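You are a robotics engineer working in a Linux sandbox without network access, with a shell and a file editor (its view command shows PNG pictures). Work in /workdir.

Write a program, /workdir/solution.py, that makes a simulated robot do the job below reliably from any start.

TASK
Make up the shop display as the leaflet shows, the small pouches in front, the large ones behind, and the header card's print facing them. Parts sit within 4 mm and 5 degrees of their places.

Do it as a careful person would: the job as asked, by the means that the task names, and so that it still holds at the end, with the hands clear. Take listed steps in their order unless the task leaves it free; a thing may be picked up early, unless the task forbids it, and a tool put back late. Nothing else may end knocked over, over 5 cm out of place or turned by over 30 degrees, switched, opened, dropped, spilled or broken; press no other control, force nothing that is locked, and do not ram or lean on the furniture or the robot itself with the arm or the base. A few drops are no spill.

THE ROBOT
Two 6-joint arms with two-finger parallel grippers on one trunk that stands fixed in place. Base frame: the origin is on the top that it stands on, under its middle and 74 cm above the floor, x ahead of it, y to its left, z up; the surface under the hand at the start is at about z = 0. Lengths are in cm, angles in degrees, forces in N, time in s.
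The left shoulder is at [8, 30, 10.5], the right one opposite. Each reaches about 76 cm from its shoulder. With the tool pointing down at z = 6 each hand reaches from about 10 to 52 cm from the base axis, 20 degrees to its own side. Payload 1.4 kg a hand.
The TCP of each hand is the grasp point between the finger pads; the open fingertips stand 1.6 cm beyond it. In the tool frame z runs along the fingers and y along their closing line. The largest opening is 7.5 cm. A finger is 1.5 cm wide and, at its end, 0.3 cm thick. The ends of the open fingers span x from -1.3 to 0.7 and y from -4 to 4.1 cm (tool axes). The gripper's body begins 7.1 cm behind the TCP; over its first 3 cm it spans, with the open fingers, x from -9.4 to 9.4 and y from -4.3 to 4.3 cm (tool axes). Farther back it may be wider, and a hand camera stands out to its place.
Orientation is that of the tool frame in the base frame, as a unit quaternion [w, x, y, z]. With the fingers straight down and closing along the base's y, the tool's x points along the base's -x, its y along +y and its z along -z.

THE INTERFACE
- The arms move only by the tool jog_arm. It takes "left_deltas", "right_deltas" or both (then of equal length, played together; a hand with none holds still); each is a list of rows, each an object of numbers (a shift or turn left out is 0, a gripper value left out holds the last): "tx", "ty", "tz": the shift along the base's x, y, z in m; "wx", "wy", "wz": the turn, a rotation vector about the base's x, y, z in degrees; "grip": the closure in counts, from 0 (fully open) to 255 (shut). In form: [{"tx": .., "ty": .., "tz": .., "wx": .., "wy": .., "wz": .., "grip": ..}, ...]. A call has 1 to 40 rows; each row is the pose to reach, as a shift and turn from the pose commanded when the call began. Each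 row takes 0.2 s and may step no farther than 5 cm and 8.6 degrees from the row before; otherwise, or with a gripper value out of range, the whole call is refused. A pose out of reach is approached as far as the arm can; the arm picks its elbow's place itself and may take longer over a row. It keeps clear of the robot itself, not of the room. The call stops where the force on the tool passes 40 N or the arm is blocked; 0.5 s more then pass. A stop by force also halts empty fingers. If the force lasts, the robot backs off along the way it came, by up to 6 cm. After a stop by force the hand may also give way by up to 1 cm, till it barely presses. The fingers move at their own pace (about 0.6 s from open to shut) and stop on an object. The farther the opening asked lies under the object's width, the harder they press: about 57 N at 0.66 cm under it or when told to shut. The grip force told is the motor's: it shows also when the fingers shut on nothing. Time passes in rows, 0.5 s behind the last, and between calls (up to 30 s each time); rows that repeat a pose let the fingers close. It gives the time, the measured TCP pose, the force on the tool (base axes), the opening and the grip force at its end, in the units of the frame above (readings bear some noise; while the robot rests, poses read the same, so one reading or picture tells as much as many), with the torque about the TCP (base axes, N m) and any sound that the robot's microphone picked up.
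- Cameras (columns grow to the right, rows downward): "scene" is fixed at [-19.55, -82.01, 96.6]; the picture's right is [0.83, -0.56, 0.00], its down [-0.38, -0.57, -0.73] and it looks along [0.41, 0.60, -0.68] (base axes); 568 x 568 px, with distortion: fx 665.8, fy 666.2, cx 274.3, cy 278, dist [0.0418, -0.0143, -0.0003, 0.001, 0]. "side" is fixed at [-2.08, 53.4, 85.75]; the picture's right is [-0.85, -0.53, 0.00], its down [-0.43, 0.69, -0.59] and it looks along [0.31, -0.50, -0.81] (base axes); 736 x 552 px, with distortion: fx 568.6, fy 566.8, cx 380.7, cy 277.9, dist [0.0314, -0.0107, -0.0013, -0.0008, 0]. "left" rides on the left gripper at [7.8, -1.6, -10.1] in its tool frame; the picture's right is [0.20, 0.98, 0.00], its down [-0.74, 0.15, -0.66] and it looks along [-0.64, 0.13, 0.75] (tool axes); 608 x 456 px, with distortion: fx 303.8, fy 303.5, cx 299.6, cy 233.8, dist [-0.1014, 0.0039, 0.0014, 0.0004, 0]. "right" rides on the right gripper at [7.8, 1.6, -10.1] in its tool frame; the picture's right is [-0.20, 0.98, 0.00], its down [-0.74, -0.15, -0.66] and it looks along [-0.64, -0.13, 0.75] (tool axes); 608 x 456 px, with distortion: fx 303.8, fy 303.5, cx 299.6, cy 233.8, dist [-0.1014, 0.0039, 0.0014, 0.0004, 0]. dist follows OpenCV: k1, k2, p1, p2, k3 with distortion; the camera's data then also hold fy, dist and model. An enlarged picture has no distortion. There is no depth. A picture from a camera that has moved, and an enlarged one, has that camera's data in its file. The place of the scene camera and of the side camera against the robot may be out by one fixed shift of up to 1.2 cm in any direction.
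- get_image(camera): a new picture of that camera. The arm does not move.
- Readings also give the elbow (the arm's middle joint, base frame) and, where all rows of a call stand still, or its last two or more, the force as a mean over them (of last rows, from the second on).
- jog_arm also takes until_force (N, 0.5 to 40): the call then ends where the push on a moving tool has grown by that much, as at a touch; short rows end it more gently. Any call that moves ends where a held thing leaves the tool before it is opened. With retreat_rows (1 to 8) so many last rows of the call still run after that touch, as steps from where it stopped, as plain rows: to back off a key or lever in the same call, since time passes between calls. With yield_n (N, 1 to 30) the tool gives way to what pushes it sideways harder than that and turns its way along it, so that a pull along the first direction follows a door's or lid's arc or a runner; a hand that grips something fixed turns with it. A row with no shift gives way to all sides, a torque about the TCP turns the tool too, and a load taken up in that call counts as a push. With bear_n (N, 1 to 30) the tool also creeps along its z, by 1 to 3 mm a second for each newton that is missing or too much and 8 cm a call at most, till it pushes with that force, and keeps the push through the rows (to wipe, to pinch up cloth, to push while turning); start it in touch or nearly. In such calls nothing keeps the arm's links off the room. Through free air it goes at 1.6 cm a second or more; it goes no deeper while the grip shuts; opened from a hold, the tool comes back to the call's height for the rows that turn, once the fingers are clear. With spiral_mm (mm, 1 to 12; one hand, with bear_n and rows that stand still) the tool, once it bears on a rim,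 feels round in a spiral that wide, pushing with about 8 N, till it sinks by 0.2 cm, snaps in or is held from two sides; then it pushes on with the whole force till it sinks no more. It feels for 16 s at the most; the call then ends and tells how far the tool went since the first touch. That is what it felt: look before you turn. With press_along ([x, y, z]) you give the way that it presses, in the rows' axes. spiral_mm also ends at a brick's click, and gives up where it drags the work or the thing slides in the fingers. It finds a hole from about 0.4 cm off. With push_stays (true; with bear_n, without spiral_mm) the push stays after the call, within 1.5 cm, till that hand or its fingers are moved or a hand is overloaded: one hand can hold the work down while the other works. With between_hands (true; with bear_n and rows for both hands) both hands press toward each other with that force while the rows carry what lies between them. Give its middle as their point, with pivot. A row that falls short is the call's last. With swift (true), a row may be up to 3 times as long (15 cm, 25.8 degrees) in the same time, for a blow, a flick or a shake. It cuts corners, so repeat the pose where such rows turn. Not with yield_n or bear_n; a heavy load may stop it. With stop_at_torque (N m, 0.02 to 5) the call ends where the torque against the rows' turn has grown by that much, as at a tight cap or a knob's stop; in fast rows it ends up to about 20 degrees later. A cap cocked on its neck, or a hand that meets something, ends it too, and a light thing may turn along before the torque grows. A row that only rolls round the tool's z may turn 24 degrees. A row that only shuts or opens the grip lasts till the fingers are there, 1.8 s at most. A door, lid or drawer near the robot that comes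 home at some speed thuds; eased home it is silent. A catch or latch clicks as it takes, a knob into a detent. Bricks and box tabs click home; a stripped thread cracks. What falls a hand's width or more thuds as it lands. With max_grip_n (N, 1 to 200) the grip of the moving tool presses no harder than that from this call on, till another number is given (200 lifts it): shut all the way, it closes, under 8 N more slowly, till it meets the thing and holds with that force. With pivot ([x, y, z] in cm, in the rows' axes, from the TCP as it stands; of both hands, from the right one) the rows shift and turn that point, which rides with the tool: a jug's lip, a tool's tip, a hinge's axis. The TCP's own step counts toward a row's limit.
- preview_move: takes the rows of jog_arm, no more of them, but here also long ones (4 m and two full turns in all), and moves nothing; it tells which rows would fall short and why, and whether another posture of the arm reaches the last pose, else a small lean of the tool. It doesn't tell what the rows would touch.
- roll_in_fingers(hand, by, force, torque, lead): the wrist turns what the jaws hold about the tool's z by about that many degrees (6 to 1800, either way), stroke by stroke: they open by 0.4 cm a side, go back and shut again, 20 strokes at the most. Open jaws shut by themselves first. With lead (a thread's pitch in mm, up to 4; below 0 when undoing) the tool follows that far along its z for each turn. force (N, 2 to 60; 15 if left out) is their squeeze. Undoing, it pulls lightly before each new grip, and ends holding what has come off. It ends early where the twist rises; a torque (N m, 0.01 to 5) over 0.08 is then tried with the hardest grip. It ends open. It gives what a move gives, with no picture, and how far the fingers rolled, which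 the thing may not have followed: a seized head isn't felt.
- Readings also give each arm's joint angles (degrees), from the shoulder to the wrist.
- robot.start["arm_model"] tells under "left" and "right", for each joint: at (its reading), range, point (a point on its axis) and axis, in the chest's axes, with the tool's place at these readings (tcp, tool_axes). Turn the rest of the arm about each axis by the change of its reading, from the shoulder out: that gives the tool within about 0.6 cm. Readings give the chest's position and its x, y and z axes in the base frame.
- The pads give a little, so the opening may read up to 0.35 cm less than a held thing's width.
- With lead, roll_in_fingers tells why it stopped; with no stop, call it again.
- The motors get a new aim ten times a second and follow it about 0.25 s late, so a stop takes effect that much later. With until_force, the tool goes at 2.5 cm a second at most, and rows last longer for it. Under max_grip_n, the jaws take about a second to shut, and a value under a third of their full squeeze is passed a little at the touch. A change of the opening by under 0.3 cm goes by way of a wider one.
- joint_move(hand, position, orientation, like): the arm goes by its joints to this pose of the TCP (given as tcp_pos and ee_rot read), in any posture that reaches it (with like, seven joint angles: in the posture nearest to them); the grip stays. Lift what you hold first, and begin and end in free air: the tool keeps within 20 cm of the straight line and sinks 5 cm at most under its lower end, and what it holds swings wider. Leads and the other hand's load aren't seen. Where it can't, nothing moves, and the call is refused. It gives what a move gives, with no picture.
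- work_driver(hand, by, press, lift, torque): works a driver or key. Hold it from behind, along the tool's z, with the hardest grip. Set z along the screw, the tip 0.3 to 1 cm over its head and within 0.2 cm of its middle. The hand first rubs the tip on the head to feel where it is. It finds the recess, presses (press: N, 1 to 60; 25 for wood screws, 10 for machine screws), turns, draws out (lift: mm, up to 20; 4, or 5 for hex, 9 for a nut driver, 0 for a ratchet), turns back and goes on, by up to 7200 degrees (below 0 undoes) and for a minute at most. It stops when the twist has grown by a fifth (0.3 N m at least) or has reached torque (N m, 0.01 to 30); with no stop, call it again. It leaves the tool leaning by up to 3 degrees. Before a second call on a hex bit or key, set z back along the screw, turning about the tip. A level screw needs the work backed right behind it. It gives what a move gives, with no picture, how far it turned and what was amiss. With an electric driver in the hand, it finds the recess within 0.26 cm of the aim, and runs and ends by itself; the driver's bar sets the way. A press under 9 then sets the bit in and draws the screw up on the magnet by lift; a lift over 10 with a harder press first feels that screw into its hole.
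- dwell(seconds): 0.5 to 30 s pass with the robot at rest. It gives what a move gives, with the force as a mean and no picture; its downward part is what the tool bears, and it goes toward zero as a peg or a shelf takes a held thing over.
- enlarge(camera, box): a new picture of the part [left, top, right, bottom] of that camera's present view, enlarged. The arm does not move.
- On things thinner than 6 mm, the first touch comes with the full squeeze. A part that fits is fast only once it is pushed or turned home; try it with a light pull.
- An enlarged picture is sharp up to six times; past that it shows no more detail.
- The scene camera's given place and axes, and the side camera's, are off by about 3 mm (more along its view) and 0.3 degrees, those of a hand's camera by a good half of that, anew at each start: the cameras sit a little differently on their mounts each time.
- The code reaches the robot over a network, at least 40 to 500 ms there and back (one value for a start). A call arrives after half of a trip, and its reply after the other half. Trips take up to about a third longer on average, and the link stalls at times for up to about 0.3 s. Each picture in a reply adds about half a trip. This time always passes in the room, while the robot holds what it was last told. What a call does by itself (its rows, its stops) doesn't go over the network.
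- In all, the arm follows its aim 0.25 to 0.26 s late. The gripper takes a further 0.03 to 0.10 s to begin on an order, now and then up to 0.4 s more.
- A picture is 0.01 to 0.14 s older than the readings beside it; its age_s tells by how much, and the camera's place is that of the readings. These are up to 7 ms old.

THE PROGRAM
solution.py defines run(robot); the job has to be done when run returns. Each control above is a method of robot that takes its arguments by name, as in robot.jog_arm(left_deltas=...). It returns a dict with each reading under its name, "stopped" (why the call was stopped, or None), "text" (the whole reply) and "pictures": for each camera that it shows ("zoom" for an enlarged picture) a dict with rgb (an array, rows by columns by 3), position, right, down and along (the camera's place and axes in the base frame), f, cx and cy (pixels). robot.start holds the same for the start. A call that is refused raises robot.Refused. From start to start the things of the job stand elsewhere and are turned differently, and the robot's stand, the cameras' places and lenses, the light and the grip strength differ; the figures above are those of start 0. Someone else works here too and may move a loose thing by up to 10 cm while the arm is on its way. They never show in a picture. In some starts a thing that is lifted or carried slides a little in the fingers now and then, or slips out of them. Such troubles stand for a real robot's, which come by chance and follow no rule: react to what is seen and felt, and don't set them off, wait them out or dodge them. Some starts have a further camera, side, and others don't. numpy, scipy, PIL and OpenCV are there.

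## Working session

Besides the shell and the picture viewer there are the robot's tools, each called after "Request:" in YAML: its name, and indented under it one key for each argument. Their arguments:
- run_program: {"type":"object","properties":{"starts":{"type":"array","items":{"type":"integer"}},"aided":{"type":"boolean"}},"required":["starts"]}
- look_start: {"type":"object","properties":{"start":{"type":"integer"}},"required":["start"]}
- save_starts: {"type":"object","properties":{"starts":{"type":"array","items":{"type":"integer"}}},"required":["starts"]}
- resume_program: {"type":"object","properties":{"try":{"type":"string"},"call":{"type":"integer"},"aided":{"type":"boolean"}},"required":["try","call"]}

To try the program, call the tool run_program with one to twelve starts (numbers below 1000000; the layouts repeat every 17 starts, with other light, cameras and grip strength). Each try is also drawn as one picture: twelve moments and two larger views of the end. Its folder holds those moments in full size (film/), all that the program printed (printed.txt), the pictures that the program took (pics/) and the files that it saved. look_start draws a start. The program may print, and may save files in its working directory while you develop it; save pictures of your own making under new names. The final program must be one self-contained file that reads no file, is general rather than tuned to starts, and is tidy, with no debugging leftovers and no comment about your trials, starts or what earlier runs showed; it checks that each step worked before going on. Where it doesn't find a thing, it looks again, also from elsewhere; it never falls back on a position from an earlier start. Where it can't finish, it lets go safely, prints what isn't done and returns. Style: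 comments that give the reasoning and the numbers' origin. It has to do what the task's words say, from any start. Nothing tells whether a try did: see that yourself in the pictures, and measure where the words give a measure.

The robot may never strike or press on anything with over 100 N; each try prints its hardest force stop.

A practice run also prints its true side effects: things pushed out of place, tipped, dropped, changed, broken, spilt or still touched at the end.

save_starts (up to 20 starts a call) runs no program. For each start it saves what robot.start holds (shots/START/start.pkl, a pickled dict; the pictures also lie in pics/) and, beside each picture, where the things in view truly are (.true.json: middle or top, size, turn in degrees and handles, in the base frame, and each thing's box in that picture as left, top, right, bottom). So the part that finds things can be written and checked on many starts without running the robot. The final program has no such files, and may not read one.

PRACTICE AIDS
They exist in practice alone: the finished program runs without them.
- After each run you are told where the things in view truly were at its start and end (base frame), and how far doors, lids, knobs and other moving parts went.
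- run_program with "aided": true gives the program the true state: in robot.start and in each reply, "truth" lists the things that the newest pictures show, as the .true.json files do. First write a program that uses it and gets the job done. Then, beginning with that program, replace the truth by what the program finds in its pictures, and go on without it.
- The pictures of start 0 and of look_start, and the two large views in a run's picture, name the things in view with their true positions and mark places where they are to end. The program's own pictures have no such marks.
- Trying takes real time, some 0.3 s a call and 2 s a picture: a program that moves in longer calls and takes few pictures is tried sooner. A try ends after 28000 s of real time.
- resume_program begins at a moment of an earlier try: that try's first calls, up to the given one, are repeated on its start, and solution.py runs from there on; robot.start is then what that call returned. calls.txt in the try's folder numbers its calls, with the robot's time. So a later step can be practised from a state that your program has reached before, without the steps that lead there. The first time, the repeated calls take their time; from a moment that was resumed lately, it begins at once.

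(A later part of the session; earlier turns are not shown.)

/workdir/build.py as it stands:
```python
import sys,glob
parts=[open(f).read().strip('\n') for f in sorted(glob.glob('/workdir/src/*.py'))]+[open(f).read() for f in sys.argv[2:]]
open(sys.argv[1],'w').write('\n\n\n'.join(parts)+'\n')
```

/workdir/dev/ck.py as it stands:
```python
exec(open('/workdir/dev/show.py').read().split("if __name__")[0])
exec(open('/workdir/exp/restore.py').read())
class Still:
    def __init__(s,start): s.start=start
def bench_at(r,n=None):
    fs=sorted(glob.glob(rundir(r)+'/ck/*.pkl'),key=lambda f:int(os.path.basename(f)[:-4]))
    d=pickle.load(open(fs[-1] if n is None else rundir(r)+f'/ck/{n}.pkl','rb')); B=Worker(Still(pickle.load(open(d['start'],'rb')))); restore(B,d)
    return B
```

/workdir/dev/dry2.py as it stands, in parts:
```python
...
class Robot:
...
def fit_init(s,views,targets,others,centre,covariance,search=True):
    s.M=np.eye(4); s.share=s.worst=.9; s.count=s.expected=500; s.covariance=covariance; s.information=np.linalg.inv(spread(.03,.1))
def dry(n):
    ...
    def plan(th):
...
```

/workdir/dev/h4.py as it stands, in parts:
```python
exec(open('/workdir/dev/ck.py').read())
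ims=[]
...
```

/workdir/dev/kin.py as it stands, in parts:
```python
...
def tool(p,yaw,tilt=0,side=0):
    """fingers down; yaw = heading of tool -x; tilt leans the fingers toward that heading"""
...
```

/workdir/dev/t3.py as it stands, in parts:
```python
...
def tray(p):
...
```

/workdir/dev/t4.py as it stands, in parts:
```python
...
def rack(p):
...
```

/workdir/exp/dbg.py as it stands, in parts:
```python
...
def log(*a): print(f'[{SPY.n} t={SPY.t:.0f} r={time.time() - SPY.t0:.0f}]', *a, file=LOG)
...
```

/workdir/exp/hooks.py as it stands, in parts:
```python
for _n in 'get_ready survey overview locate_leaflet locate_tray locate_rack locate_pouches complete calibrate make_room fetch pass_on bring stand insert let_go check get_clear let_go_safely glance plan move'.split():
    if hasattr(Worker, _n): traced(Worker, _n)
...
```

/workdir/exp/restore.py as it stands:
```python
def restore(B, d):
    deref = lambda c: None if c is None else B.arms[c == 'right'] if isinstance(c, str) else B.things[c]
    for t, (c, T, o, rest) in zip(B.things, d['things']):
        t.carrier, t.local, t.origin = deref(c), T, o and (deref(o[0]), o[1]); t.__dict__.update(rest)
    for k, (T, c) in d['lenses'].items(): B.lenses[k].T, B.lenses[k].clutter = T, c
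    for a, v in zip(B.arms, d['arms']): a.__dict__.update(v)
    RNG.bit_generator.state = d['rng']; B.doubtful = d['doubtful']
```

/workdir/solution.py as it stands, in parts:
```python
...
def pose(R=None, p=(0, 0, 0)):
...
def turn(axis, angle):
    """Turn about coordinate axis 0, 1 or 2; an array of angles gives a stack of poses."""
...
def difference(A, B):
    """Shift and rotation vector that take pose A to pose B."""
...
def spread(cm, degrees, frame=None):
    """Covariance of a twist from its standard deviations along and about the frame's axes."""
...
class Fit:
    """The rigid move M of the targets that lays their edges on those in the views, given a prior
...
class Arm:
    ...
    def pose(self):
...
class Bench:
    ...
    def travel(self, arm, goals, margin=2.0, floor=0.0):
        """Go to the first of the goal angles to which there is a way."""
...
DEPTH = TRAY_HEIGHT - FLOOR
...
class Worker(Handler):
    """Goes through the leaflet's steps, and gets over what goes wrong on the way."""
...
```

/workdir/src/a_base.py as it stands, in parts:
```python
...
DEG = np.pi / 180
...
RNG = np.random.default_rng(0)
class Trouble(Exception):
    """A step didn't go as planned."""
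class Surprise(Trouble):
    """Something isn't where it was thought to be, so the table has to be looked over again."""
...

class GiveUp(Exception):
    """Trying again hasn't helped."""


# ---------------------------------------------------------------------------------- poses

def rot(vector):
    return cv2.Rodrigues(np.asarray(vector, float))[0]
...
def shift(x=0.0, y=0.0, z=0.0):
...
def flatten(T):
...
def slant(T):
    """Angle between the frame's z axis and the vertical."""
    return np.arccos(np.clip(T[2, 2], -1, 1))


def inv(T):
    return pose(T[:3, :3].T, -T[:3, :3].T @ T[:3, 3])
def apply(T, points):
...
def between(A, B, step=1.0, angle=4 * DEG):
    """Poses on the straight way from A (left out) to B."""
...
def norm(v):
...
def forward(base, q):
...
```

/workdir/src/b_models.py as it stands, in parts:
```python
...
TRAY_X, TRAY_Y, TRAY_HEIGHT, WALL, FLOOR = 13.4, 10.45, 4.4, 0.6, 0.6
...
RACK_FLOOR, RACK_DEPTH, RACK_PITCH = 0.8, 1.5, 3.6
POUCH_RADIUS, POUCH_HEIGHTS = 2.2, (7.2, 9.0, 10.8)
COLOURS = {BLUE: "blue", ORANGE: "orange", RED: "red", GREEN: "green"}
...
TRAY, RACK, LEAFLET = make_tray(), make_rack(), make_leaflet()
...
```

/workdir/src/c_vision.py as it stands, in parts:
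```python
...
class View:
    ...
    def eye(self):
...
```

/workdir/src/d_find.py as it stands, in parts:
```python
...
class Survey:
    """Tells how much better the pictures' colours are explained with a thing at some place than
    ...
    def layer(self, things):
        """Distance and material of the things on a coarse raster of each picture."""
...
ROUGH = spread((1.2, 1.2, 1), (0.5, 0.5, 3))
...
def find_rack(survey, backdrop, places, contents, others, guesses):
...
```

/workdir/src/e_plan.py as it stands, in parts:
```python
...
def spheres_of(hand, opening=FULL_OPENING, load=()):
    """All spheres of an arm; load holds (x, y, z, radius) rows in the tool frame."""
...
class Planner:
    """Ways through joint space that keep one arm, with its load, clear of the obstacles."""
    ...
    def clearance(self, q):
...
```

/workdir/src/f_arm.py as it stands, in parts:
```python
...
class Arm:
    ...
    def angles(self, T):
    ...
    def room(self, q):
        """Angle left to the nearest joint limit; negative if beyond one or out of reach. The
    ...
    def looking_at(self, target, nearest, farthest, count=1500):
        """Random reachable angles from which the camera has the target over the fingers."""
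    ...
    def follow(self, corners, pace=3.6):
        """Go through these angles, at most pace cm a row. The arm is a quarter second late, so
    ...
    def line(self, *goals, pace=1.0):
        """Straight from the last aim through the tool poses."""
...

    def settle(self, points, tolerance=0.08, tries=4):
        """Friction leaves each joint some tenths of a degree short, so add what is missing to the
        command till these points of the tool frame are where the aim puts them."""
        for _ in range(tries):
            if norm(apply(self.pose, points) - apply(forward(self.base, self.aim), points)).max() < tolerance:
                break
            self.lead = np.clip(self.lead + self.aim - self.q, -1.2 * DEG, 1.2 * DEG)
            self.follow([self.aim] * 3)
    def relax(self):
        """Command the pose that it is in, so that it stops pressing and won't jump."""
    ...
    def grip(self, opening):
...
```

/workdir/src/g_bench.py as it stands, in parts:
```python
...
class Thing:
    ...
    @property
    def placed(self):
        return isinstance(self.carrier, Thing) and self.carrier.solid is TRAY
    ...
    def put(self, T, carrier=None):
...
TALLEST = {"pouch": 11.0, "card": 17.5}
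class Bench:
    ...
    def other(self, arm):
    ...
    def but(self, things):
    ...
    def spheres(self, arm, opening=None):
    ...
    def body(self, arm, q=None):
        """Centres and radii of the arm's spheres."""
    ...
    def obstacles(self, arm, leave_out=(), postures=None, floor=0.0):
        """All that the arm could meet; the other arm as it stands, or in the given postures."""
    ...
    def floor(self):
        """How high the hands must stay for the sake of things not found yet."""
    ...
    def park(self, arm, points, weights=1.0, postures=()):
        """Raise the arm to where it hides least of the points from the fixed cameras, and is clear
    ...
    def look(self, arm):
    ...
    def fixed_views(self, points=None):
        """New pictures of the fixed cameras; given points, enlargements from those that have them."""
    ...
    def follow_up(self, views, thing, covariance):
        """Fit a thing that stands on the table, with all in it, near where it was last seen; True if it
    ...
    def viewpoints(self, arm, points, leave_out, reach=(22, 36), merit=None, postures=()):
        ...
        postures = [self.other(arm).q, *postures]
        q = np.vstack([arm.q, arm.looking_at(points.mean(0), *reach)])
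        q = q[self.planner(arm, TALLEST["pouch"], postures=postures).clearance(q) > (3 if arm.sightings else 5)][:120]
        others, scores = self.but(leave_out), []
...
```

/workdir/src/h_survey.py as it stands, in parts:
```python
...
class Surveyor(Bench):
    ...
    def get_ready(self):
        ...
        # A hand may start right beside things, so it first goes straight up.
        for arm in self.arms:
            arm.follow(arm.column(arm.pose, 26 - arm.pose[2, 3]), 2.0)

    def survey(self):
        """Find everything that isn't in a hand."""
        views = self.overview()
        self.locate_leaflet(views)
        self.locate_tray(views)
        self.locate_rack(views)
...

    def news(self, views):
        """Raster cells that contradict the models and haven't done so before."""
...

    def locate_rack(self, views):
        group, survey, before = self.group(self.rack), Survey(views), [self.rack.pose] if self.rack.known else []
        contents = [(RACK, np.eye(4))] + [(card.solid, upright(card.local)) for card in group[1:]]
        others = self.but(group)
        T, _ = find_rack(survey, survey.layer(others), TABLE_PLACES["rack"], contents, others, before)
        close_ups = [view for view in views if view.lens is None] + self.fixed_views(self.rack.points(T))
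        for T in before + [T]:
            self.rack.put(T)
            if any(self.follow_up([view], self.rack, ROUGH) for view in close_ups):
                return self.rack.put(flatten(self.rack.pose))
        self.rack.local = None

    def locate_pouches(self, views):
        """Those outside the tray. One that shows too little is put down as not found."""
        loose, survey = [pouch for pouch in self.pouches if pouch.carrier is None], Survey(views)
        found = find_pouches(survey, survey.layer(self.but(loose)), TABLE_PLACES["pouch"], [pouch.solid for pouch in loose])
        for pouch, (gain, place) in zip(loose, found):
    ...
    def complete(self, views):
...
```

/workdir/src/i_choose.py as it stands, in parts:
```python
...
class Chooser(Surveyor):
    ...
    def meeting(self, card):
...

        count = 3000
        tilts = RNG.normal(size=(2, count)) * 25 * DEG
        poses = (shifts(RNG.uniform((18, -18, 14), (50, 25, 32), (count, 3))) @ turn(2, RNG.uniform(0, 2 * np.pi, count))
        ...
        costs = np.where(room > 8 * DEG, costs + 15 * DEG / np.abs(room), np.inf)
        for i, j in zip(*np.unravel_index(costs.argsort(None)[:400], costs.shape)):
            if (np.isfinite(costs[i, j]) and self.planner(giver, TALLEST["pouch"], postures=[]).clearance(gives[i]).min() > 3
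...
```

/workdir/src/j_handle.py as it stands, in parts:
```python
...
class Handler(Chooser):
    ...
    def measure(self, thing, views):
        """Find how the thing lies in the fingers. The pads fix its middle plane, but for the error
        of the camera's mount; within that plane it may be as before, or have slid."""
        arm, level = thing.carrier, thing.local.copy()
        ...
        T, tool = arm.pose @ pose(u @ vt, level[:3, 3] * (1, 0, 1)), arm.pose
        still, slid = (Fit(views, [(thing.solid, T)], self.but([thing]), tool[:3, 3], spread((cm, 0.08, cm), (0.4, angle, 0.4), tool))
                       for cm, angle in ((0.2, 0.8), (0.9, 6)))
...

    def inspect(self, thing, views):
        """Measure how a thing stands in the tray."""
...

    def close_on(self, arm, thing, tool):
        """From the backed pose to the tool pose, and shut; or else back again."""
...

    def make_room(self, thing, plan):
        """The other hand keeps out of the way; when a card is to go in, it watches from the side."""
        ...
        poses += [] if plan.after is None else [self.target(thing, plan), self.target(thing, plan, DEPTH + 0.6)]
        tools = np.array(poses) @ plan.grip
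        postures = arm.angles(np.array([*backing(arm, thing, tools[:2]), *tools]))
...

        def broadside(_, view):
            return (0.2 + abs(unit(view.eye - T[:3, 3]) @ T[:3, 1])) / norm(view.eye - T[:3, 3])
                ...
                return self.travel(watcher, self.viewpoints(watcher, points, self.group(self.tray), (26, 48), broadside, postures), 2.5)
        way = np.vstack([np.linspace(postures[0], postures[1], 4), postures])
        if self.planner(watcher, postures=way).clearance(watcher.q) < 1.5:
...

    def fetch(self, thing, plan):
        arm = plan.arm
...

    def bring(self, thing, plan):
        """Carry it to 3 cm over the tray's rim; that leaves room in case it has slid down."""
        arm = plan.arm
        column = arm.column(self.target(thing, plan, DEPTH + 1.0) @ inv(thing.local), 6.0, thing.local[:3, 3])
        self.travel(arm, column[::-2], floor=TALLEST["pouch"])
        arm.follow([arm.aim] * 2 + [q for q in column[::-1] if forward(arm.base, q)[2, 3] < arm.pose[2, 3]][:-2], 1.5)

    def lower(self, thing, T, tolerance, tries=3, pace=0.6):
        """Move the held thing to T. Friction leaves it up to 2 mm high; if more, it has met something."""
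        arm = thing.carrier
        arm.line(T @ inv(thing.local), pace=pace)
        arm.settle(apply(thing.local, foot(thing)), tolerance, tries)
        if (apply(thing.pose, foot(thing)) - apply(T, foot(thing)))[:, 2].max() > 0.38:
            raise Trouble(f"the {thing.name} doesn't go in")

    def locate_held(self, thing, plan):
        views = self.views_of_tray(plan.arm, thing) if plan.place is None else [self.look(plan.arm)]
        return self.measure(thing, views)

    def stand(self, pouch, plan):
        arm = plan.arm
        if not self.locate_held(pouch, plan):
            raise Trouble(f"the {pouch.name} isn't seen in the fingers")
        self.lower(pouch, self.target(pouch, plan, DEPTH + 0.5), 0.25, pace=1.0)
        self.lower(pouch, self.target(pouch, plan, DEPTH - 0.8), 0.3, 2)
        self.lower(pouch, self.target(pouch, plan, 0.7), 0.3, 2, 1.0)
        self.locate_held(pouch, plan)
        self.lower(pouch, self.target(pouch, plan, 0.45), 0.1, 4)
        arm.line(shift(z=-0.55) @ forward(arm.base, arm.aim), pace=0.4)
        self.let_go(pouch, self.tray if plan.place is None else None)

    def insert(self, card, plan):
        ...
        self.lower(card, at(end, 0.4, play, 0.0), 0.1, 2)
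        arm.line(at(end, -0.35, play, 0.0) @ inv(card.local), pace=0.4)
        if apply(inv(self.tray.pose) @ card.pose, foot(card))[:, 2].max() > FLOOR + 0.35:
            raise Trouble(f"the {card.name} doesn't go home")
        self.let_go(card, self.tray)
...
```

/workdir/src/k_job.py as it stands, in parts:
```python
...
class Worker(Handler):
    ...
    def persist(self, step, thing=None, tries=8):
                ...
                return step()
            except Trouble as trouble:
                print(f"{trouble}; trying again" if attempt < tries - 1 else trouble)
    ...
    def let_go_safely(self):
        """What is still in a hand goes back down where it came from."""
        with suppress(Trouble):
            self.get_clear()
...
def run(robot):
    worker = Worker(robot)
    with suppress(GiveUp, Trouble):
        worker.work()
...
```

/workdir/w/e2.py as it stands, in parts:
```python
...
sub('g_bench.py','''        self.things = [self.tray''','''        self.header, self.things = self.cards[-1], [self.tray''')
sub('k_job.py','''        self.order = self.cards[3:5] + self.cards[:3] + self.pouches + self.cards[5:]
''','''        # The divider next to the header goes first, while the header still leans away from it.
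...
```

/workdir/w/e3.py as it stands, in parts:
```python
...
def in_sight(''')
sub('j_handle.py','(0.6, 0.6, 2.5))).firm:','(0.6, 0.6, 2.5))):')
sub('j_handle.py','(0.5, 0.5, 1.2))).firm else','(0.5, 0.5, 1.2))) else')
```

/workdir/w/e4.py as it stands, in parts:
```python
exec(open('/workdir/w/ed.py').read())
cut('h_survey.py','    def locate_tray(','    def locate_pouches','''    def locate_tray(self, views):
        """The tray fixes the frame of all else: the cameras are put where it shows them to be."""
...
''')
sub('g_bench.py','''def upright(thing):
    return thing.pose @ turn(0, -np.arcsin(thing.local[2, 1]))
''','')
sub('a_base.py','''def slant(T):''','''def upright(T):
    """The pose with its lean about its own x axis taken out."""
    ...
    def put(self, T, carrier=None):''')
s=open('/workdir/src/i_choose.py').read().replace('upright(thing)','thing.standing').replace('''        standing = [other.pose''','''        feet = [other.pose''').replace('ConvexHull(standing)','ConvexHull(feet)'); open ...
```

```bash
cd /workdir && cat > w/e5.py <<'E'
exec(open('/workdir/w/ed.py').read())
sub('b_models.py','2.2, (7.2, 9.0, 10.8)','2.2, (7.1, 8.9, 10.7)')
cut('h_survey.py','    def locate_rack(','    def locate_pouches','''    def locate_rack(self, views):
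        group, survey, before = self.group(self.rack), Survey(views), [self.rack.pose] if self.rack.known else []
        contents = [(RACK, np.eye(4))] + [(card.solid, card.local) for card in group[1:]]
        others = self.but(group)
        T, fit = find_rack(survey, survey.layer(others), TABLE_PLACES["rack"], contents, others, before)
        if fit.firm:
            return self.rack.put(T)
        close_ups = [view for view in views if view.lens is None] + self.fixed_views(self.rack.points(T))
        for T in before + [T]:
            self.rack.put(T)
            if any(self.follow_up([view], self.rack, ROUGH) for view in close_ups):
                return self.rack.put(flatten(self.rack.pose))
        # An empty rack is hard to make out, and too low to be in the way.
        self.rack.local = None if group[1:] else before[0]

''')
cut('h_survey.py','''        views = self.overview()
        self.locate_leaflet''','    def news','''        # What the hands see from where they are tells why a thing wasn't found there.
        near = [] if any(thing.held for thing in self.things) else [self.look(arm) for arm in self.arms if arm.calibrated]
        views = self.overview()
        self.locate_leaflet(views)
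        self.locate_tray(views)
        self.locate_rack(views + near)
        self.locate_pouches(views + near)
        # What contradicts the models now is the room's or the light's doing, and no news later.
        self.news(views)
        for arm in self.arms:
            if not arm.calibrated:
                self.calibrate(arm)
        self.complete(views + near)

''')
sub('g_bench.py','''        q = np.vstack([arm.q, arm.looking_at(points.mean(0), *reach)])
''','''        q = np.vstack([arm.q, arm.looking_at(points.mean(0), *np.add(reach, max(self.floor() - TALLEST["pouch"], 0)))])
''')
sub('f_arm.py','''            if norm(apply(self.pose, points) - apply(forward(self.base, self.aim), points)).max() < tolerance:
                break
''','''            if self.miss(points) < tolerance:
                break
''')
sub('f_arm.py','''    def settle(self''','''    def miss(self, points):
        """How far these points of the tool frame are from where the aim puts them; height matters less."""
        return norm((apply(self.pose, points) - apply(forward(self.base, self.aim), points)) * (1, 1, 0.6)).max()

    def settle(self''')
sub('f_arm.py','''till these points of the tool frame are where the aim puts them."""''','''till the points are there."""''')
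cut('j_handle.py','    def close_on(','    def make_room','''    def way_back(self, arm, thing, tool):
        """Poses a centimetre apart from the tool pose to the backed one, as far as they are in reach."""
        poses = between(tool, backing(arm, thing, tool))
        return [tool, *itertools.takewhile(lambda T: arm.room(arm.angles(T)) > -0.5 * DEG, poses)]

    def close_on(self, arm, thing, tool):
        """From the backed pose to the tool pose, and shut; or else back again."""
        way = self.way_back(arm, thing, tool)
        planner = Planner(arm, self.spheres(arm), self.obstacles(arm, [thing], postures=[]))
        if not planner.clearance(arm.angles(np.array(way))).min() > -0.3:
            raise Trouble(f"something is in the way to the {thing.name}")
        try:
            arm.line(way[-1], way[:4][-1], pace=1.5)
            arm.settle(TIPS, 0.2, 2)
            arm.line(tool)
            arm.settle(TIPS, 0.15, 2)
            arm.settle(TIPS, 0.4, 2)
            if arm.miss(TIPS) > 0.5:
                raise Surprise(f"the hand has met something at the {thing.name}")
            arm.grip(0)
            if not in_fingers(thing, arm.opening):
                raise Surprise(f"the fingers missed the {thing.name}")
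        except Trouble:
            self.back_off(arm, thing, way[-1])
            raise

    def back_off(self, arm, thing, backed, taking=True):
        arm.relax()
        arm.grip(gape(thing, taking))
        arm.line(backed, pace=1.5)

    def let_go(self, thing, carrier):
        arm = thing.carrier
        thing.put(thing.pose, carrier)
        self.back_off(arm, thing, self.way_back(arm, thing, arm.pose)[-1], False)

    def lift(self, arm):
        """Straight up, as far as the arm can, till fingers and load are higher than any pouch."""
        centres, radii = self.body(arm)
        height = TALLEST["pouch"] + 1 - (centres[:, 2] - radii)[self.spheres(arm)[:, 0] == 6].min()
        if height > 0.5:
            column = arm.column(forward(arm.base, arm.aim), height)
            with suppress(NoWay):
                self.give_way(self.other(arm), column[::-3], 0.3)
            arm.follow(column, 1.5)

    def give_way(self, arm, postures, margin):
        """Park the arm if it is in the way of the other in these postures."""
        planner = self.planner(arm, postures=postures)
        if planner.clearance(arm.q) < min(margin, self.planner(arm, postures=[]).clearance(arm.q)):
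            self.park(arm, WORK_AREA, postures=postures)

    # Moving things

''')
cut('j_handle.py','''        tools = np.array(poses) @ plan.grip''','''        def broadside''','''        tools, T = np.array(poses) @ plan.grip, poses[-1]
        postures = np.array([*arm.angles(backing(arm, thing, tools[:2])), *arm.angles(tools)])
        postures = np.vstack([q for tool in tools[:2] for q in arm.column(tool, 12)[:0:-6]] + [postures])
        postures = postures[np.isfinite(postures).all(1)]

''')
cut('j_handle.py','''        way = np.vstack([np.linspace(postures[0]''','''    def fetch''','''        self.give_way(watcher, np.vstack([np.linspace(postures[0], postures[-1], 4), postures]), 1.5)

''')
cut('j_handle.py','''    def lower(''','''    def locate_held''','''    def lower(self, thing, T, tolerance, tries=3, pace=0.6):
        """Move the held thing to T. Friction leaves it up to 2 mm high, or 4 mm for a moment when a
        joint breaks loose; if it stays that high, it has met something."""
        arm, points = thing.carrier, apply(thing.local, foot(thing))
        arm.line(T @ inv(thing.local), pace=pace)
        for count in (tries, 1, 1):
            arm.settle(points, tolerance, count)
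            if (apply(thing.pose, foot(thing)) - apply(T, foot(thing)))[:, 2].max() < 0.38:
                return
        raise Trouble(f"the {thing.name} doesn't go in")

    def touch_down(self, thing, T, press):
        """The last millimetres down to T, aiming a little below it; gives the height that is left."""
        arm = thing.carrier
        for attempt in range(3):
            height = (apply(thing.pose, foot(thing)) - apply(T, foot(thing)))[:, 2].max()
            if attempt and height < 0.12:
                break
            arm.line(shift(z=-np.clip(height + press, 0.2, 0.8 if attempt == 0 else 0.35)) @ forward(arm.base, arm.aim), pace=0.4)
        return (apply(thing.pose, foot(thing)) - apply(T, foot(thing)))[:, 2].max()

''')
sub('j_handle.py','''        arm.line(shift(z=-0.55) @ forward(arm.base, arm.aim), pace=0.4)
''','''        self.touch_down(pouch, self.target(pouch, plan), 0.1)
''')
sub('j_handle.py','''    def stand(self, pouch, plan):
        arm = plan.arm
''','''    def stand(self, pouch, plan):
''')
sub('j_handle.py','''        arm.line(at(end, -0.35, play, 0.0) @ inv(card.local), pace=0.4)
        if apply(inv(self.tray.pose) @ card.pose, foot(card))[:, 2].max() > FLOOR + 0.35:
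''','''        arm.line(at(end, 0.0, play, 0.0) @ inv(card.local), pace=0.4)
        if self.touch_down(card, self.target(card, plan), 0.3) > 0.5:
''')
cut('k_job.py','''        for arm in self.arms:
            arm.relax()''','''    def place''','''        for arm in self.arms:
            arm.relax()
            if not self.group(arm) and arm.opening < 1.2:
                arm.grip(1.5)
        for arm in self.arms:
            self.lift(arm)

''')
sub('a_base.py','''class GiveUp(Exception):
    """Trying again hasn't helped."""
''','''class GiveUp(Exception):
    """Trying again hasn't helped."""


# A picture that shows nothing useful can upset the arithmetic too; that is met like other troubles.
FAULTS = (Trouble, ValueError, LookupError, cv2.error)
''')
sub('k_job.py','except Trouble as trouble:','except FAULTS as trouble:')
s=open('/workdir/src/k_job.py').read().replace('suppress(Trouble)','suppress(*FAULTS)').replace('suppress(GiveUp, Trouble)','suppress(GiveUp, *FAULTS)'); open('/workdir/src/k_job.py','w').write(s)
E
python w/e5.py
sed -i 's/s.share=s.worst=.9;/s.share=s.worst=.9; s.x=np.zeros(6);/' dev/dry2.py
sed -i 's/make_pouch(t\[.size.\]\[2\],/make_pouch(round(t["size"][2]-.1,1),/' dev/lib.py
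(timeout 570 python dev/dry2.py 7 2 > w/da.txt 2>&1 &  timeout 570 python dev/dry2.py 0 3 > w/db.txt 2>&1; wait); cat w/da.txt w/db.txt
```

```text
the hands can't pass on the header card; trying again
7 L16:4.6 L16:1.9 L24:1.5 L24:3.1 L32:2.1 L0:2.1 L0:2.3 L0:2.1 L0:2.1 L0:0.1 L0:0.1 L8:0.3 L8:0.6 L8:0.1 L32:2.3 L16:0.6 L24:1.1 L50:21.3~(5,15) L50:20.0~(5,15) R80:20.0~(-8,5) L20:0.2(3,14) calls 406 rows 2539 pics 218 226s []
weak large green pouch 1.3172723054885864 [ 50.4 -10.9   0. ]
2 L0:2.2 L8:0.4 L0:0.0 L0:0.0 L0:0.0 L10:2.9 R0:3.5> L0:2.0 L0:2.0 R0:2.1 R0:1.6> L0:0.0 L10:0.4 R24:1.0 R16:0.4 L40:3.4 R40:2.8 R32:2.0 R24:1.2 L0:2.8(0,11) calls 427 rows 2758 pics 226 161s []
0 L0:2.2 L8:0.5 L0:0.1 L8:0.1 L16:0.5 R0:2.2 R0:2.9 R0:2.1 R0:2.8 R8:0.1 R8:0.2 R16:0.5 R24:1.1 R16:0.5 R32:2.2 R24:1.3 R32:2.2 L20:0.9(0,12) calls 390 rows 2466 pics 216 159s []
3 L0:2.2 L8:0.4 L0:0.0 L0:0.0 L0:0.0 R8:3.6> L0:2.0 R8:3.6> L0:2.0 L0:2.0 L0:2.0 R32:2.4 L10:0.3 R24:1.0 R16:0.7 R32:1.7 R40:3.3 R16:0.9 R8:0.6 L30:0.4(2,14) calls 436 rows 2899 pics 226 171s []
```

```bash
cd /workdir && grep -E "MOVE header|pass_on" runs/020_start109/log.txt | head; cat > dev/h5.py <<'E'
exec(open('/workdir/dev/ck.py').read())
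import inspect,textwrap
src=textwrap.dedent(inspect.getsource(Chooser.meeting))
src=src[:src.index('    for i, j in zip')]+'''    print('grips',len(grips),'usable',len(poses),'finite',np.isfinite(costs).sum(),'poses with finite',np.isfinite(costs).any(1).sum())
    a=b=0
    for i, j in list(zip(*np.unravel_index(costs.argsort(None)[:400], costs.shape))):
        if np.isfinite(costs[i,j]):
            ga=self.planner(giver, TALLEST["pouch"], postures=[]).clearance(gives[i]).min() > 3
            gb=ga and Planner(taker, spheres_of(taker.hand, 4.5), self.obstacles(taker, [card], gives[i])).clearance(takes[i, j]).min() > 1
            a+=ga; b+=gb
    print(a,b)
'''
exec(src)
for n in sys.argv[1:]:
    B=bench_at('020_start109',int(n)); h=B.cards[5]; print(n,h.carrier.hand if h.held else None, inv(h.local)[:3,3])
    if h.held:
        for _ in range(3): t=time.time(); meeting(B,h); print(time.time()-t)
E
python dev/h5.py $(ls runs/020_start109/ck | sort -n | tail -6 | sed 's/.pkl//')
```

```text
[741 t=1317 r=2415] === MOVE header card
[752 t=1368 r=2540] > pass_on header card
[752 t=1368 r=2575] !! pass_on Trouble("the hands can't pass on the header card") 
[755 t=1388 r=2596] === MOVE header card
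[755 t=1388 r=2596] > pass_on header card
[755 t=1388 r=2635] !! pass_on Trouble("the hands can't pass on the header card") 
[758 t=1406 r=2651] === MOVE header card
[758 t=1406 r=2651] > pass_on header card
[764 t=1440 r=2725]    fit#493 sight<pass_on<g HEADER views=1 share=0.98 worst=0.75 n=108 x=[ 0.02  0.1   0.04 -0.18  0.02  0.  ] sd=[0.43 0.26 0.2  0.44 0.28 0.85] 0.2s
[770 t=1450 r=2734] === MOVE header card
741 None [ 0.    -8.946 -1.27 ]
755 left [ 8.5 -0.  13.5]
grips 17 usable 101 finite 3 poses with finite 1
3 0
17.906612396240234
grips 17 usable 124 finite 0 poses with finite 0
0 0
16.40984272956848
grips 17 usable 127 finite 0 poses with finite 0
0 0
16.837494611740112
758 left [ 8.5 -0.  13.5]
grips 17 usable 126 finite 0 poses with finite 0
0 0
16.706929922103882
grips 3 usable 120 finite 0 poses with finite 0
0 0
16.830994606018066
grips 10 usable 132 finite 0 poses with finite 0
0 0
18.388511896133423
770 right [-10.  -0.   5.]
grips 56 usable 10 finite 0 poses with finite 0
0 0
15.187653541564941
grips 56 usable 12 finite 21 poses with finite 1
21 21
15.838290452957153
grips 56 usable 13 finite 0 poses with finite 0
0 0
17.63172960281372
786 left [ 2.5  0.  15. ]
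grips 60 usable 70 finite 241 poses with finite 11
167 125
21.142163276672363
grips 60 usable 62 finite 268 poses with finite 13
178 157
24.128381490707397
grips 60 usable 73 finite 182 poses with finite 9
84 50
19.20727515220642
844 None [-0.032 -9.658 -0.669]
```

```bash
cd /workdir && cat > w/e6.py <<'E'
exec(open('/workdir/w/ed.py').read())
cut('i_choose.py','''        count = 3000
''',None,'''        # Random postures of the giver that hold the card over the table, between the arms.
        q = RNG.uniform((-80, -60, -40, -78, -70, -108), (80, 60, 75, 78, 70, 108), (40000, 6)) * DEG
        poses = forward(giver.base, q) @ card.local
        middles = poses[:, :3, 3] + poses[:, :3, 2] * card.solid.high[2] / 2
        poses = poses[((middles > (18, -20, 20)) & (middles < (52, 25, 45))).all(1)][:2500]
        gives = giver.angles(np.stack([poses @ inv(card.local) @ shift(z=z) for z in (0, -8)], 1))
        usable = giver.room(gives).min(1) > 8 * DEG
        usable[usable] = self.planner(giver, TALLEST["pouch"], postures=[]).clearance(gives[usable, 0]) > 3
        poses, gives = poses[usable], gives[usable]
        takes = taker.angles(np.stack([poses[:, None] @ grips @ shift(z=z) for z in (0, -8)], 2))
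        room = np.minimum(taker.room(takes).min(2), giver.room(gives).min(1)[:, None])
        costs = np.where(room > 8 * DEG, costs + 15 * DEG / np.abs(room) + slant(poses)[:, None], np.inf)
        for i, j in zip(*np.unravel_index(costs.argsort(None)[:600], costs.shape)):
            planner = Planner(taker, spheres_of(taker.hand, 4.5), self.obstacles(taker, [card], gives[i], TALLEST["pouch"]))
            if (np.isfinite(costs[i, j]) and planner.clearance(takes[i, j]).min() > 1
                    and self.planner(giver, TALLEST["pouch"], postures=[]).clearance(gives[i, 1]) > 1):
                return gives[i, 0], takes[i, j], grips[j]
        raise Trouble(f"the hands can't pass on the {card.name}")
''')
sub('a_base.py','np.clip(T[2, 2], -1, 1))\n\n\ndef inv','np.clip(T[..., 2, 2], -1, 1))\n\n\ndef inv')
E
python w/e6.py; cat > dev/h5.py <<'E'
exec(open('/workdir/dev/ck.py').read())
for n in sys.argv[1:]:
    B=bench_at('020_start109',int(n)); h=B.cards[5]; print(n,h.carrier.hand, inv(h.local)[:3,3])
    for _ in range(2):
        t=time.time()
        try:
            g,k,grip=B.meeting(h); T=forward(h.carrier.base,g)@h.local
            print(T[:3,3].round(0),f'slant {slant(T)/DEG:.0f}',grip[:3,3],f'{np.arctan2(grip[0,2],-grip[2,2])/DEG:.0f}',(g/DEG).round(0),(k[0]/DEG).round(0),f'{time.time()-t:.0f}s')
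        except Trouble as e: print(e)
E
/usr/bin/time -v python dev/h5.py 755 770 786 2>&1 | grep -v "^\s[^M]\|Major\|Minor"
```

```text
bash: line 218: /usr/bin/time: No such file or directory
```

```bash
cd /workdir && echo "import resource; print(resource.getrusage(0).ru_maxrss/1e3,'MB')" >> dev/h5.py; python dev/h5.py 755 770 786
```

```text
755 left [ 8.5 -0.  13.5]
[35. -2. 37.] slant 87 [-10.   0.   5.] 90 [-26. -50.  49.  -9. -45.  74.] [  9. -27.  17.  30.  58.  76.] 17s
[42. -0. 42.] slant 93 [-10.   0.   5.] 90 [-14. -35.  35.  -9. -54.  81.] [ 10. -11.   4.  16.  61.  80.] 17s
770 right [-10.  -0.   5.]
[50. -0. 27.] slant 80 [ 0.   0.  12.2] 20 [ 54.   2.  49. -61. -44.  95.] [ -7.   1.  22. -14. -42. -72.] 17s
[49. 12. 31.] slant 86 [ 2.5  0.  15. ] 30 [ 36.  -2.  24. -19.  13.  94.] [-15. -39.  45.  -0.  15. -92.] 16s
786 left [ 2.5  0.  15. ]
[47. -1. 24.] slant 61 [8.5 0.  5. ] -70 [-42. -18.  21.  12. -12.  60.] [15. -3. 11. 27. 35. 91.] 19s
[41. 17. 17.] slant 43 [8.5 0.  7. ] -70 [-43. -25.  17.  41.  12.  43.] [30. 24. -5. 26. 54. 96.] 16s
277.696 MB
```

```bash
cd /workdir && cat > dev/sl.py <<'E'
# large shifts found by measure (slides)
import sys,re,glob
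for d in sys.argv[1:]:
    out=[]; L=[l for l in open(d+'/log.txt') if 'measure<' in l]
    for a,b in zip(L[::2],L[1::2]):
        sa,sb=(float(re.search(r'share=([\d.]+)',l)[1]) for l in (a,b)); l=b if sb>sa+.04 else a
        x=[float(v) for v in re.search(r'x=\[(.*?)\]',l)[1].split()]
        if sum(v*v for v in x[:3])**.5>.35 or sum(v*v for v in x[3:])**.5>2.2 or max(sa,sb)<.5: out.append(l.split()[0][1:]+' '+l.split('<')[2].split(' views')[0].split(' ',1)[1]+f' {max(sa,sb)} '+' '.join(f'{v:.1f}' for v in x))
    print(d[5:],len(L)//2,' | '.join(out))
E
python dev/sl.py runs/020_* runs/017_* | cut -c1-420
```

```text
020_start100 44 449 (9.0, 4) 0.95 -0.1 0.2 -0.3 0.0 -0.2 -0.0
020_start101 49 864 (10.8, 7) 0.98 -0.1 -0.2 -0.3 -0.2 0.0 0.0
020_start102 44 721 HEADER 0.78 -0.8 0.1 0.9 0.1 0.1 0.0
020_start103 52 675 (9.0, 7) 0.97 -0.2 0.2 -0.3 0.1 0.1 -0.0
020_start104 51 115 LONG 0.74 -0.0 -0.3 -0.5 17.1 -1.7 -0.1 | 589 (9.0, 5) 0.95 -0.0 0.1 0.4 -1.0 -0.5 -0.0
020_start105 0 
020_start106 44 390 (7.2, 4) 0.94 -0.1 -0.1 0.5 0.1 -0.1 -0.0 | 419 (7.2, 5) 0.98 -0.1 -0.1 0.3 0.0 -0.1 -0.0 | 503 (9.0, 4) 0.96 -0.0 0.2 0.3 -0.9 -0.3 0.0
020_start107 49 190 LONG 0.46 -0.0 -0.0 -0.0 -0.3 0.0 0.0 | 441 (7.2, 5) 0.9 -0.4 0.3 -0.1 0.6 0.8 0.0
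020_start108 42 
020_start109 44 327 SHORT 0.86 -0.1 -0.1 0.4 0.3 -0.2 -0.2
020_start110 46 
020_start111 45 722 HEADER 0.85 -0.8 0.2 0.7 0.0 0.2 -0.1
017_start1 15 
017_start2 13 
017_start4 9 54 LONG 0.76 -0.7 -0.1 -0.1 0.0 -0.1 -0.1 | 187 SHORT 0.91 0.1 0.1 0.3 -0.2 0.0 0.0
017_start5 1 
017_start6 15 
017_start8 8 
```

```bash
cd /workdir && . w/L.sh; L 020_start104 97 118; T 020_start104 103 116 5; echo; L 020_start102 708 722;  T 020_start102 710 720 6
```

```text
[97] > fetch long divider 2 Plan(3.3 left grip=[-9.5 0. 3.2] 0 + [0. 3.] [0. 0.] None)
[100] > glance
[102] news 0
[103] fit#94 follow_up<sight<fetch RACK views=1 share=0.83 worst=0.78 n=478 x=[-0.03 0.02 0.04 0.67 -0.03 0.1 ]
[103] fit#95 sight LONG views=1 share=0.97 worst=0.74 n=38 x=[-0. 0.01 0. -0. 0. -0.01]
[105] settle 1 [-0.1 -0.04 -0.16 -0.09 -0.03 -0.16] F [-0.6, -1.4, 0.4]
[106] settle 0 [-0.09 -0.02 0.09 -0.09 -0.01 0.09] F [1.5, 0.6, 1.7]
[109] > bring long divider 2 Plan(3.3 left grip=[-9.5 0. 3.2] 0 + [0. 3.] [0. 0.] None)
[111] > insert long divider 2 Plan(3.3 left grip=[-9.5 0. 3.2] 0 + [0. 3.] [0. 0.] None)
[112] fit#96 follow_up<views_of_tray<locate_held TRAY views=1 share=0.90 worst=0.87 n=325 x=[-0.03 -0.33 0. -0.16 -0.01 -0.14]
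[115] fit#97 register<register_near<views_of_tray TRAY views=1 share=0.90 worst=0.86 n=616 x=[ 0.17 0.21 -0.07 0.11 -0.07 0.09]
[115] fit#98 register<register_near<views_of_tray TRAY views=1 share=0.80 worst=0.77 n=428 x=[-0.06 0.4 0.04 -0.04 0.07 0.28]
[115] fit#99 register<register_near<views_of_tray TRAY views=1 share=0.92 worst=0.80 n=418 x=[ 0.16 -0.04 -0.08 0.1 -0.06 0.25]
[115] fit#100 measure<locate_held<insert LONG views=4 share=0.19 worst=0.19 n=42 x=[ 0.02 0.01 0.06 -0.27 0.01 0.01]
[115] fit#101 measure<locate_held<insert LONG views=4 share=0.74 worst=0.62 n=170 x=[-0.01 -0.32 -0.49 17.1 -1.74 -0.11]
[117] settle 1 [-0.03 0.05 -0.04 -0.04 0.06 0.03] F [1.3, -0.6, -0.2]
[118] fit#102 follow_up<views_of_tray<locate_held TRAY views=1 share=0.91 worst=0.88 n=380 x=[ 0.1 0.2 -0.01 -0.19 -0.03 0.37]
104 left rows=4  tcp=[37.82,55.23,7.08] F=[6.3,3.4,1.4] M=[-0.03,0.05,0.03] ([40.9, 46.5, 2.7], -73.0, 0) 
105 left rows=3  tcp=[37.61,55.24,6.65] F=[-0.6,-1.4,0.4] M=[-0.01,-0.04,0.02] ([40.9, 46.5, 2.7], -73.0, 0) 
106 left rows=3  tcp=[37.61,55.25,4.15] F=[1.5,0.6,1.7] M=[0.01,0.03,0.0] ([40.9, 46.5, 2.7], -73.0, 0) 
107 left rows=3 255 tcp=[37.69,55.27,4.18] F=[0.4,0.6,1.2] M=[-0.06,0.06,0.04] ([40.8, 46.5, 2.7], -73.0, 3) 
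108 left rows=4  tcp=[37.5,55.2,5.82] F=[-2.8,-0.8,-1.7] M=[0.0,-0.07,0.01] ([40.6, 46.3, 4.4], -73.0, 2) 
109 left rows=11  tcp=[37.56,55.36,15.33] F=[1.0,0.8,-0.4] M=[0.0,0.0,-0.03] ([40.9, 47.5, 10.5], -71.0, 20) 
110 left rows=14  tcp=[35.43,22.43,14.78] F=[3.5,-0.1,2.4] M=[0.11,0.07,-0.09] ([34.9, 13.5, 9.3], -95.0, 23) 
111 left rows=10  tcp=[35.36,23.02,11.38] F=[0.5,2.0,4.5] M=[-0.29,0.08,-0.03] ([34.7, 13.8, 6.5], -96.0, 19) 
116 left rows=19  tcp=[35.47,22.43,8.84] F=[-4.0,-0.9,-2.0] M=[0.08,-0.03,0.06] ([34.6, 12.0, 7.3], -96.0, 2) 

[708] fit#392 follow_up<sight<fetch RACK views=1 share=0.60 worst=0.59 n=173 x=[-0.33 -0.96 -0.73 0.18 -0.37 -0.26]
[708] fit#393 sight HEADER views=1 share=0.73 worst=0.49 n=96 x=[-0. -0.02 0. 0. -0.02 -0.02]
[709] settle 0 [-0.04 0.08 0.15 -0.06 0.08 0.15] F [0.2, 0.8, 0.3]
[712] settle 2 [ 0.06 -0.02 -0.13 0.07 -0.03 -0.13] F [-1.7, 0.2, -1.0]
[713] ** TRUTH header card [36.7, 31.2, 9.1] -> [36.1, 31.2, 9.0] yaw -90.0 -90.0 tilt 0 5
[715] > bring header card Plan(1.6 left grip=[ 0. 0. 12.] 20 + [0. 9.] [0. 0.] None)
[717] > insert header card Plan(1.6 left grip=[ 0. 0. 12.] 20 + [0. 9.] [0. 0.] None)
[718] fit#394 follow_up<views_of_tray<locate_held TRAY views=1 share=0.78 worst=0.71 n=518 x=[ 0.04 0.12 0.04 -0.19 -0.11 0.36]
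[721] fit#395 register<register_near<views_of_tray TRAY views=1 share=0.89 worst=0.86 n=906 x=[-0.13 -0.19 -0.04 -0.1 0.02 0.05]
[721] fit#396 register<register_near<views_of_tray TRAY views=1 share=0.75 worst=0.74 n=238 x=[-0.01 -0.05 -0.26 -0.18 -0.02 -0.03]
[721] fit#397 register<register_near<views_of_tray TRAY views=1 share=0.94 worst=0.91 n=531 x=[-0.77 -1.02 -0.88 0.4 -0.14 -0.21]
[721] fit#398 measure<locate_held<insert HEADER views=4 share=0.36 worst=0.20 n=106 x=[-0.37 0.13 0.57 0.2 1.9 -0.3 ]
[721] fit#399 measure<locate_held<insert HEADER views=4 share=0.78 worst=0.73 n=228 x=[-0.8 0.14 0.95 0.1 0.1 0. ]
710 left rows=4  tcp=[35.38,30.56,12.01] F=[-0.6,-0.5,-0.4] M=[0.03,0.03,-0.04] ([36.7, 31.2, 9.1], -90.0, 0) 
711 left rows=3  tcp=[35.48,30.33,11.64] F=[-0.8,0.3,-1.2] M=[-0.04,0.0,0.0] ([36.7, 31.2, 9.1], -90.0, 0) 
712 left rows=3  tcp=[35.51,30.37,11.68] F=[-1.7,0.2,-1.0] M=[0.02,0.0,-0.06] ([36.7, 31.2, 9.1], -90.0, 0) 
713 left rows=3 255 tcp=[35.69,30.38,11.7] F=[1.2,0.6,0.4] M=[-0.02,0.0,0.1] ([36.1, 31.2, 9.0], -90.0, 5) 
714 left rows=4  tcp=[34.57,30.32,13.88] F=[0.2,-0.2,-0.5] M=[0.03,-0.01,0.01] ([35.2, 31.0, 11.4], -90.0, 10) 
715 left rows=12  tcp=[34.7,30.4,23.17] F=[4.3,1.7,2.9] M=[-0.05,0.07,-0.01] ([35.8, 31.1, 21.1], -90.0, 21) 
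716 left rows=17  tcp=[34.08,12.15,23.2] F=[-0.5,1.2,-0.4] M=[0.04,0.01,-0.04] ([32.9, 11.3, 20.4], -7.0, 3) 
717 left rows=8  tcp=[34.87,11.58,18.92] F=[6.6,-5.2,4.7] M=[0.06,0.1,0.02] ([33.6, 10.9, 16.1], -6.0, 1) 
```

```bash
cd /workdir && cat > w/e7.py <<'E'
exec(open('/workdir/w/ed.py').read())
cut('j_handle.py','''        still, slid = (Fit(views''','''    def inspect''','''
        def fitted(cm, degrees, swing=0):
            start = tool @ turn(1, swing * DEG) @ inv(tool) @ T
            fit = Fit(views, [(thing.solid, start)], self.but([thing]), tool[:3, 3], spread((cm, 0.08, cm), (0.4, degrees, 0.4), tool))
            return fit.share * fit.good - 0.05 * cm - 0.1 * bool(swing), fit.M @ start

        results = [fitted(0.2, 0.8), fitted(0.9, 6)]
        if max(result[0] for result in results) < 0.55:
            results += [fitted(0.9, 6, swing) for swing in range(-75, 76, 15) if swing]
        merit, T = max(results, key=lambda result: result[0])
        if merit > 0.45:
            thing.put(T, arm)
        return merit > 0.45

''')
sub('j_handle.py','''within that plane it may be as before, or have slid."""''','''within that plane it may be as before, have slid, or even have swung round."""''')
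cut('j_handle.py','''    def bring(''','''    def lower(''','''    def bring(self, thing, plan):
        """Carry it to 3 cm over the tray's rim; that leaves room in case it has slid down. A card's
        far end can sink by more, so a card is looked at from higher up first."""
        def column():
            return plan.arm.column(self.target(thing, plan, DEPTH + 1.0) @ inv(thing.local), 6.0, thing.local[:3, 3])

        arm = plan.arm
        self.travel(arm, column()[::-2], floor=TALLEST["pouch"])
        if not thing.round:
            before = thing.pose
            self.locate_held(thing, plan)
            if norm(thing.points() - thing.points(before)).max() > 2:
                raise Trouble(f"the {thing.name} has turned in the fingers")
        arm.follow([arm.aim] * 2 + [q for q in column()[::-1] if forward(arm.base, q)[2, 3] < arm.pose[2, 3]][:-2], 1.5)

''')
E
python w/e7.py; cat >> exp/hooks.py <<'E'
_measure = Worker.measure
def measure(s, thing, views):
    before = thing.local.copy(); r = _measure(s, thing, views); d = difference(before, thing.local); d[:3] = apply(thing.local @ inv(before), (0, 0, 0))
    log('   MEASURED', thing.name, r, d * np.repeat((1, 1 / DEG), 3)); return r
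Worker.measure = measure
E
sed -i "s/'get_ready survey/'give_way get_ready survey/" exp/hooks.py; timeout 500 python dev/dry2.py 9 & timeout 500 python dev/dry2.py 7; wait; cat exp/opt.txt; python build.py solution.py exp/dbg.py
```

```text
9 L0:2.3 L8:0.5 L8:2.6 L0:0.0 L8:0.1 R0:4.2 R0:2.0 R0:2.0 R8:2.7 R8:0.1 R16:0.4 R16:0.5 R24:1.0 R16:0.7 R24:1.3 R24:1.7 R32:2.3 L20:0.7(0,12) calls 388 rows 2461 pics 240 141s []
7 L16:4.6 L16:1.9 L24:1.5 L24:3.1 L32:2.1 L0:2.1 L0:2.3 L0:2.1 L0:2.1 L0:0.1 L0:0.1 L8:0.3 L8:0.6 L8:0.1 L32:2.3 L16:0.6 L24:1.1 L50:21.3~(5,15) R80:20.0~(-8,5) L20:0.2(3,14) calls 406 rows 2559 pics 242 170s []
{}
```

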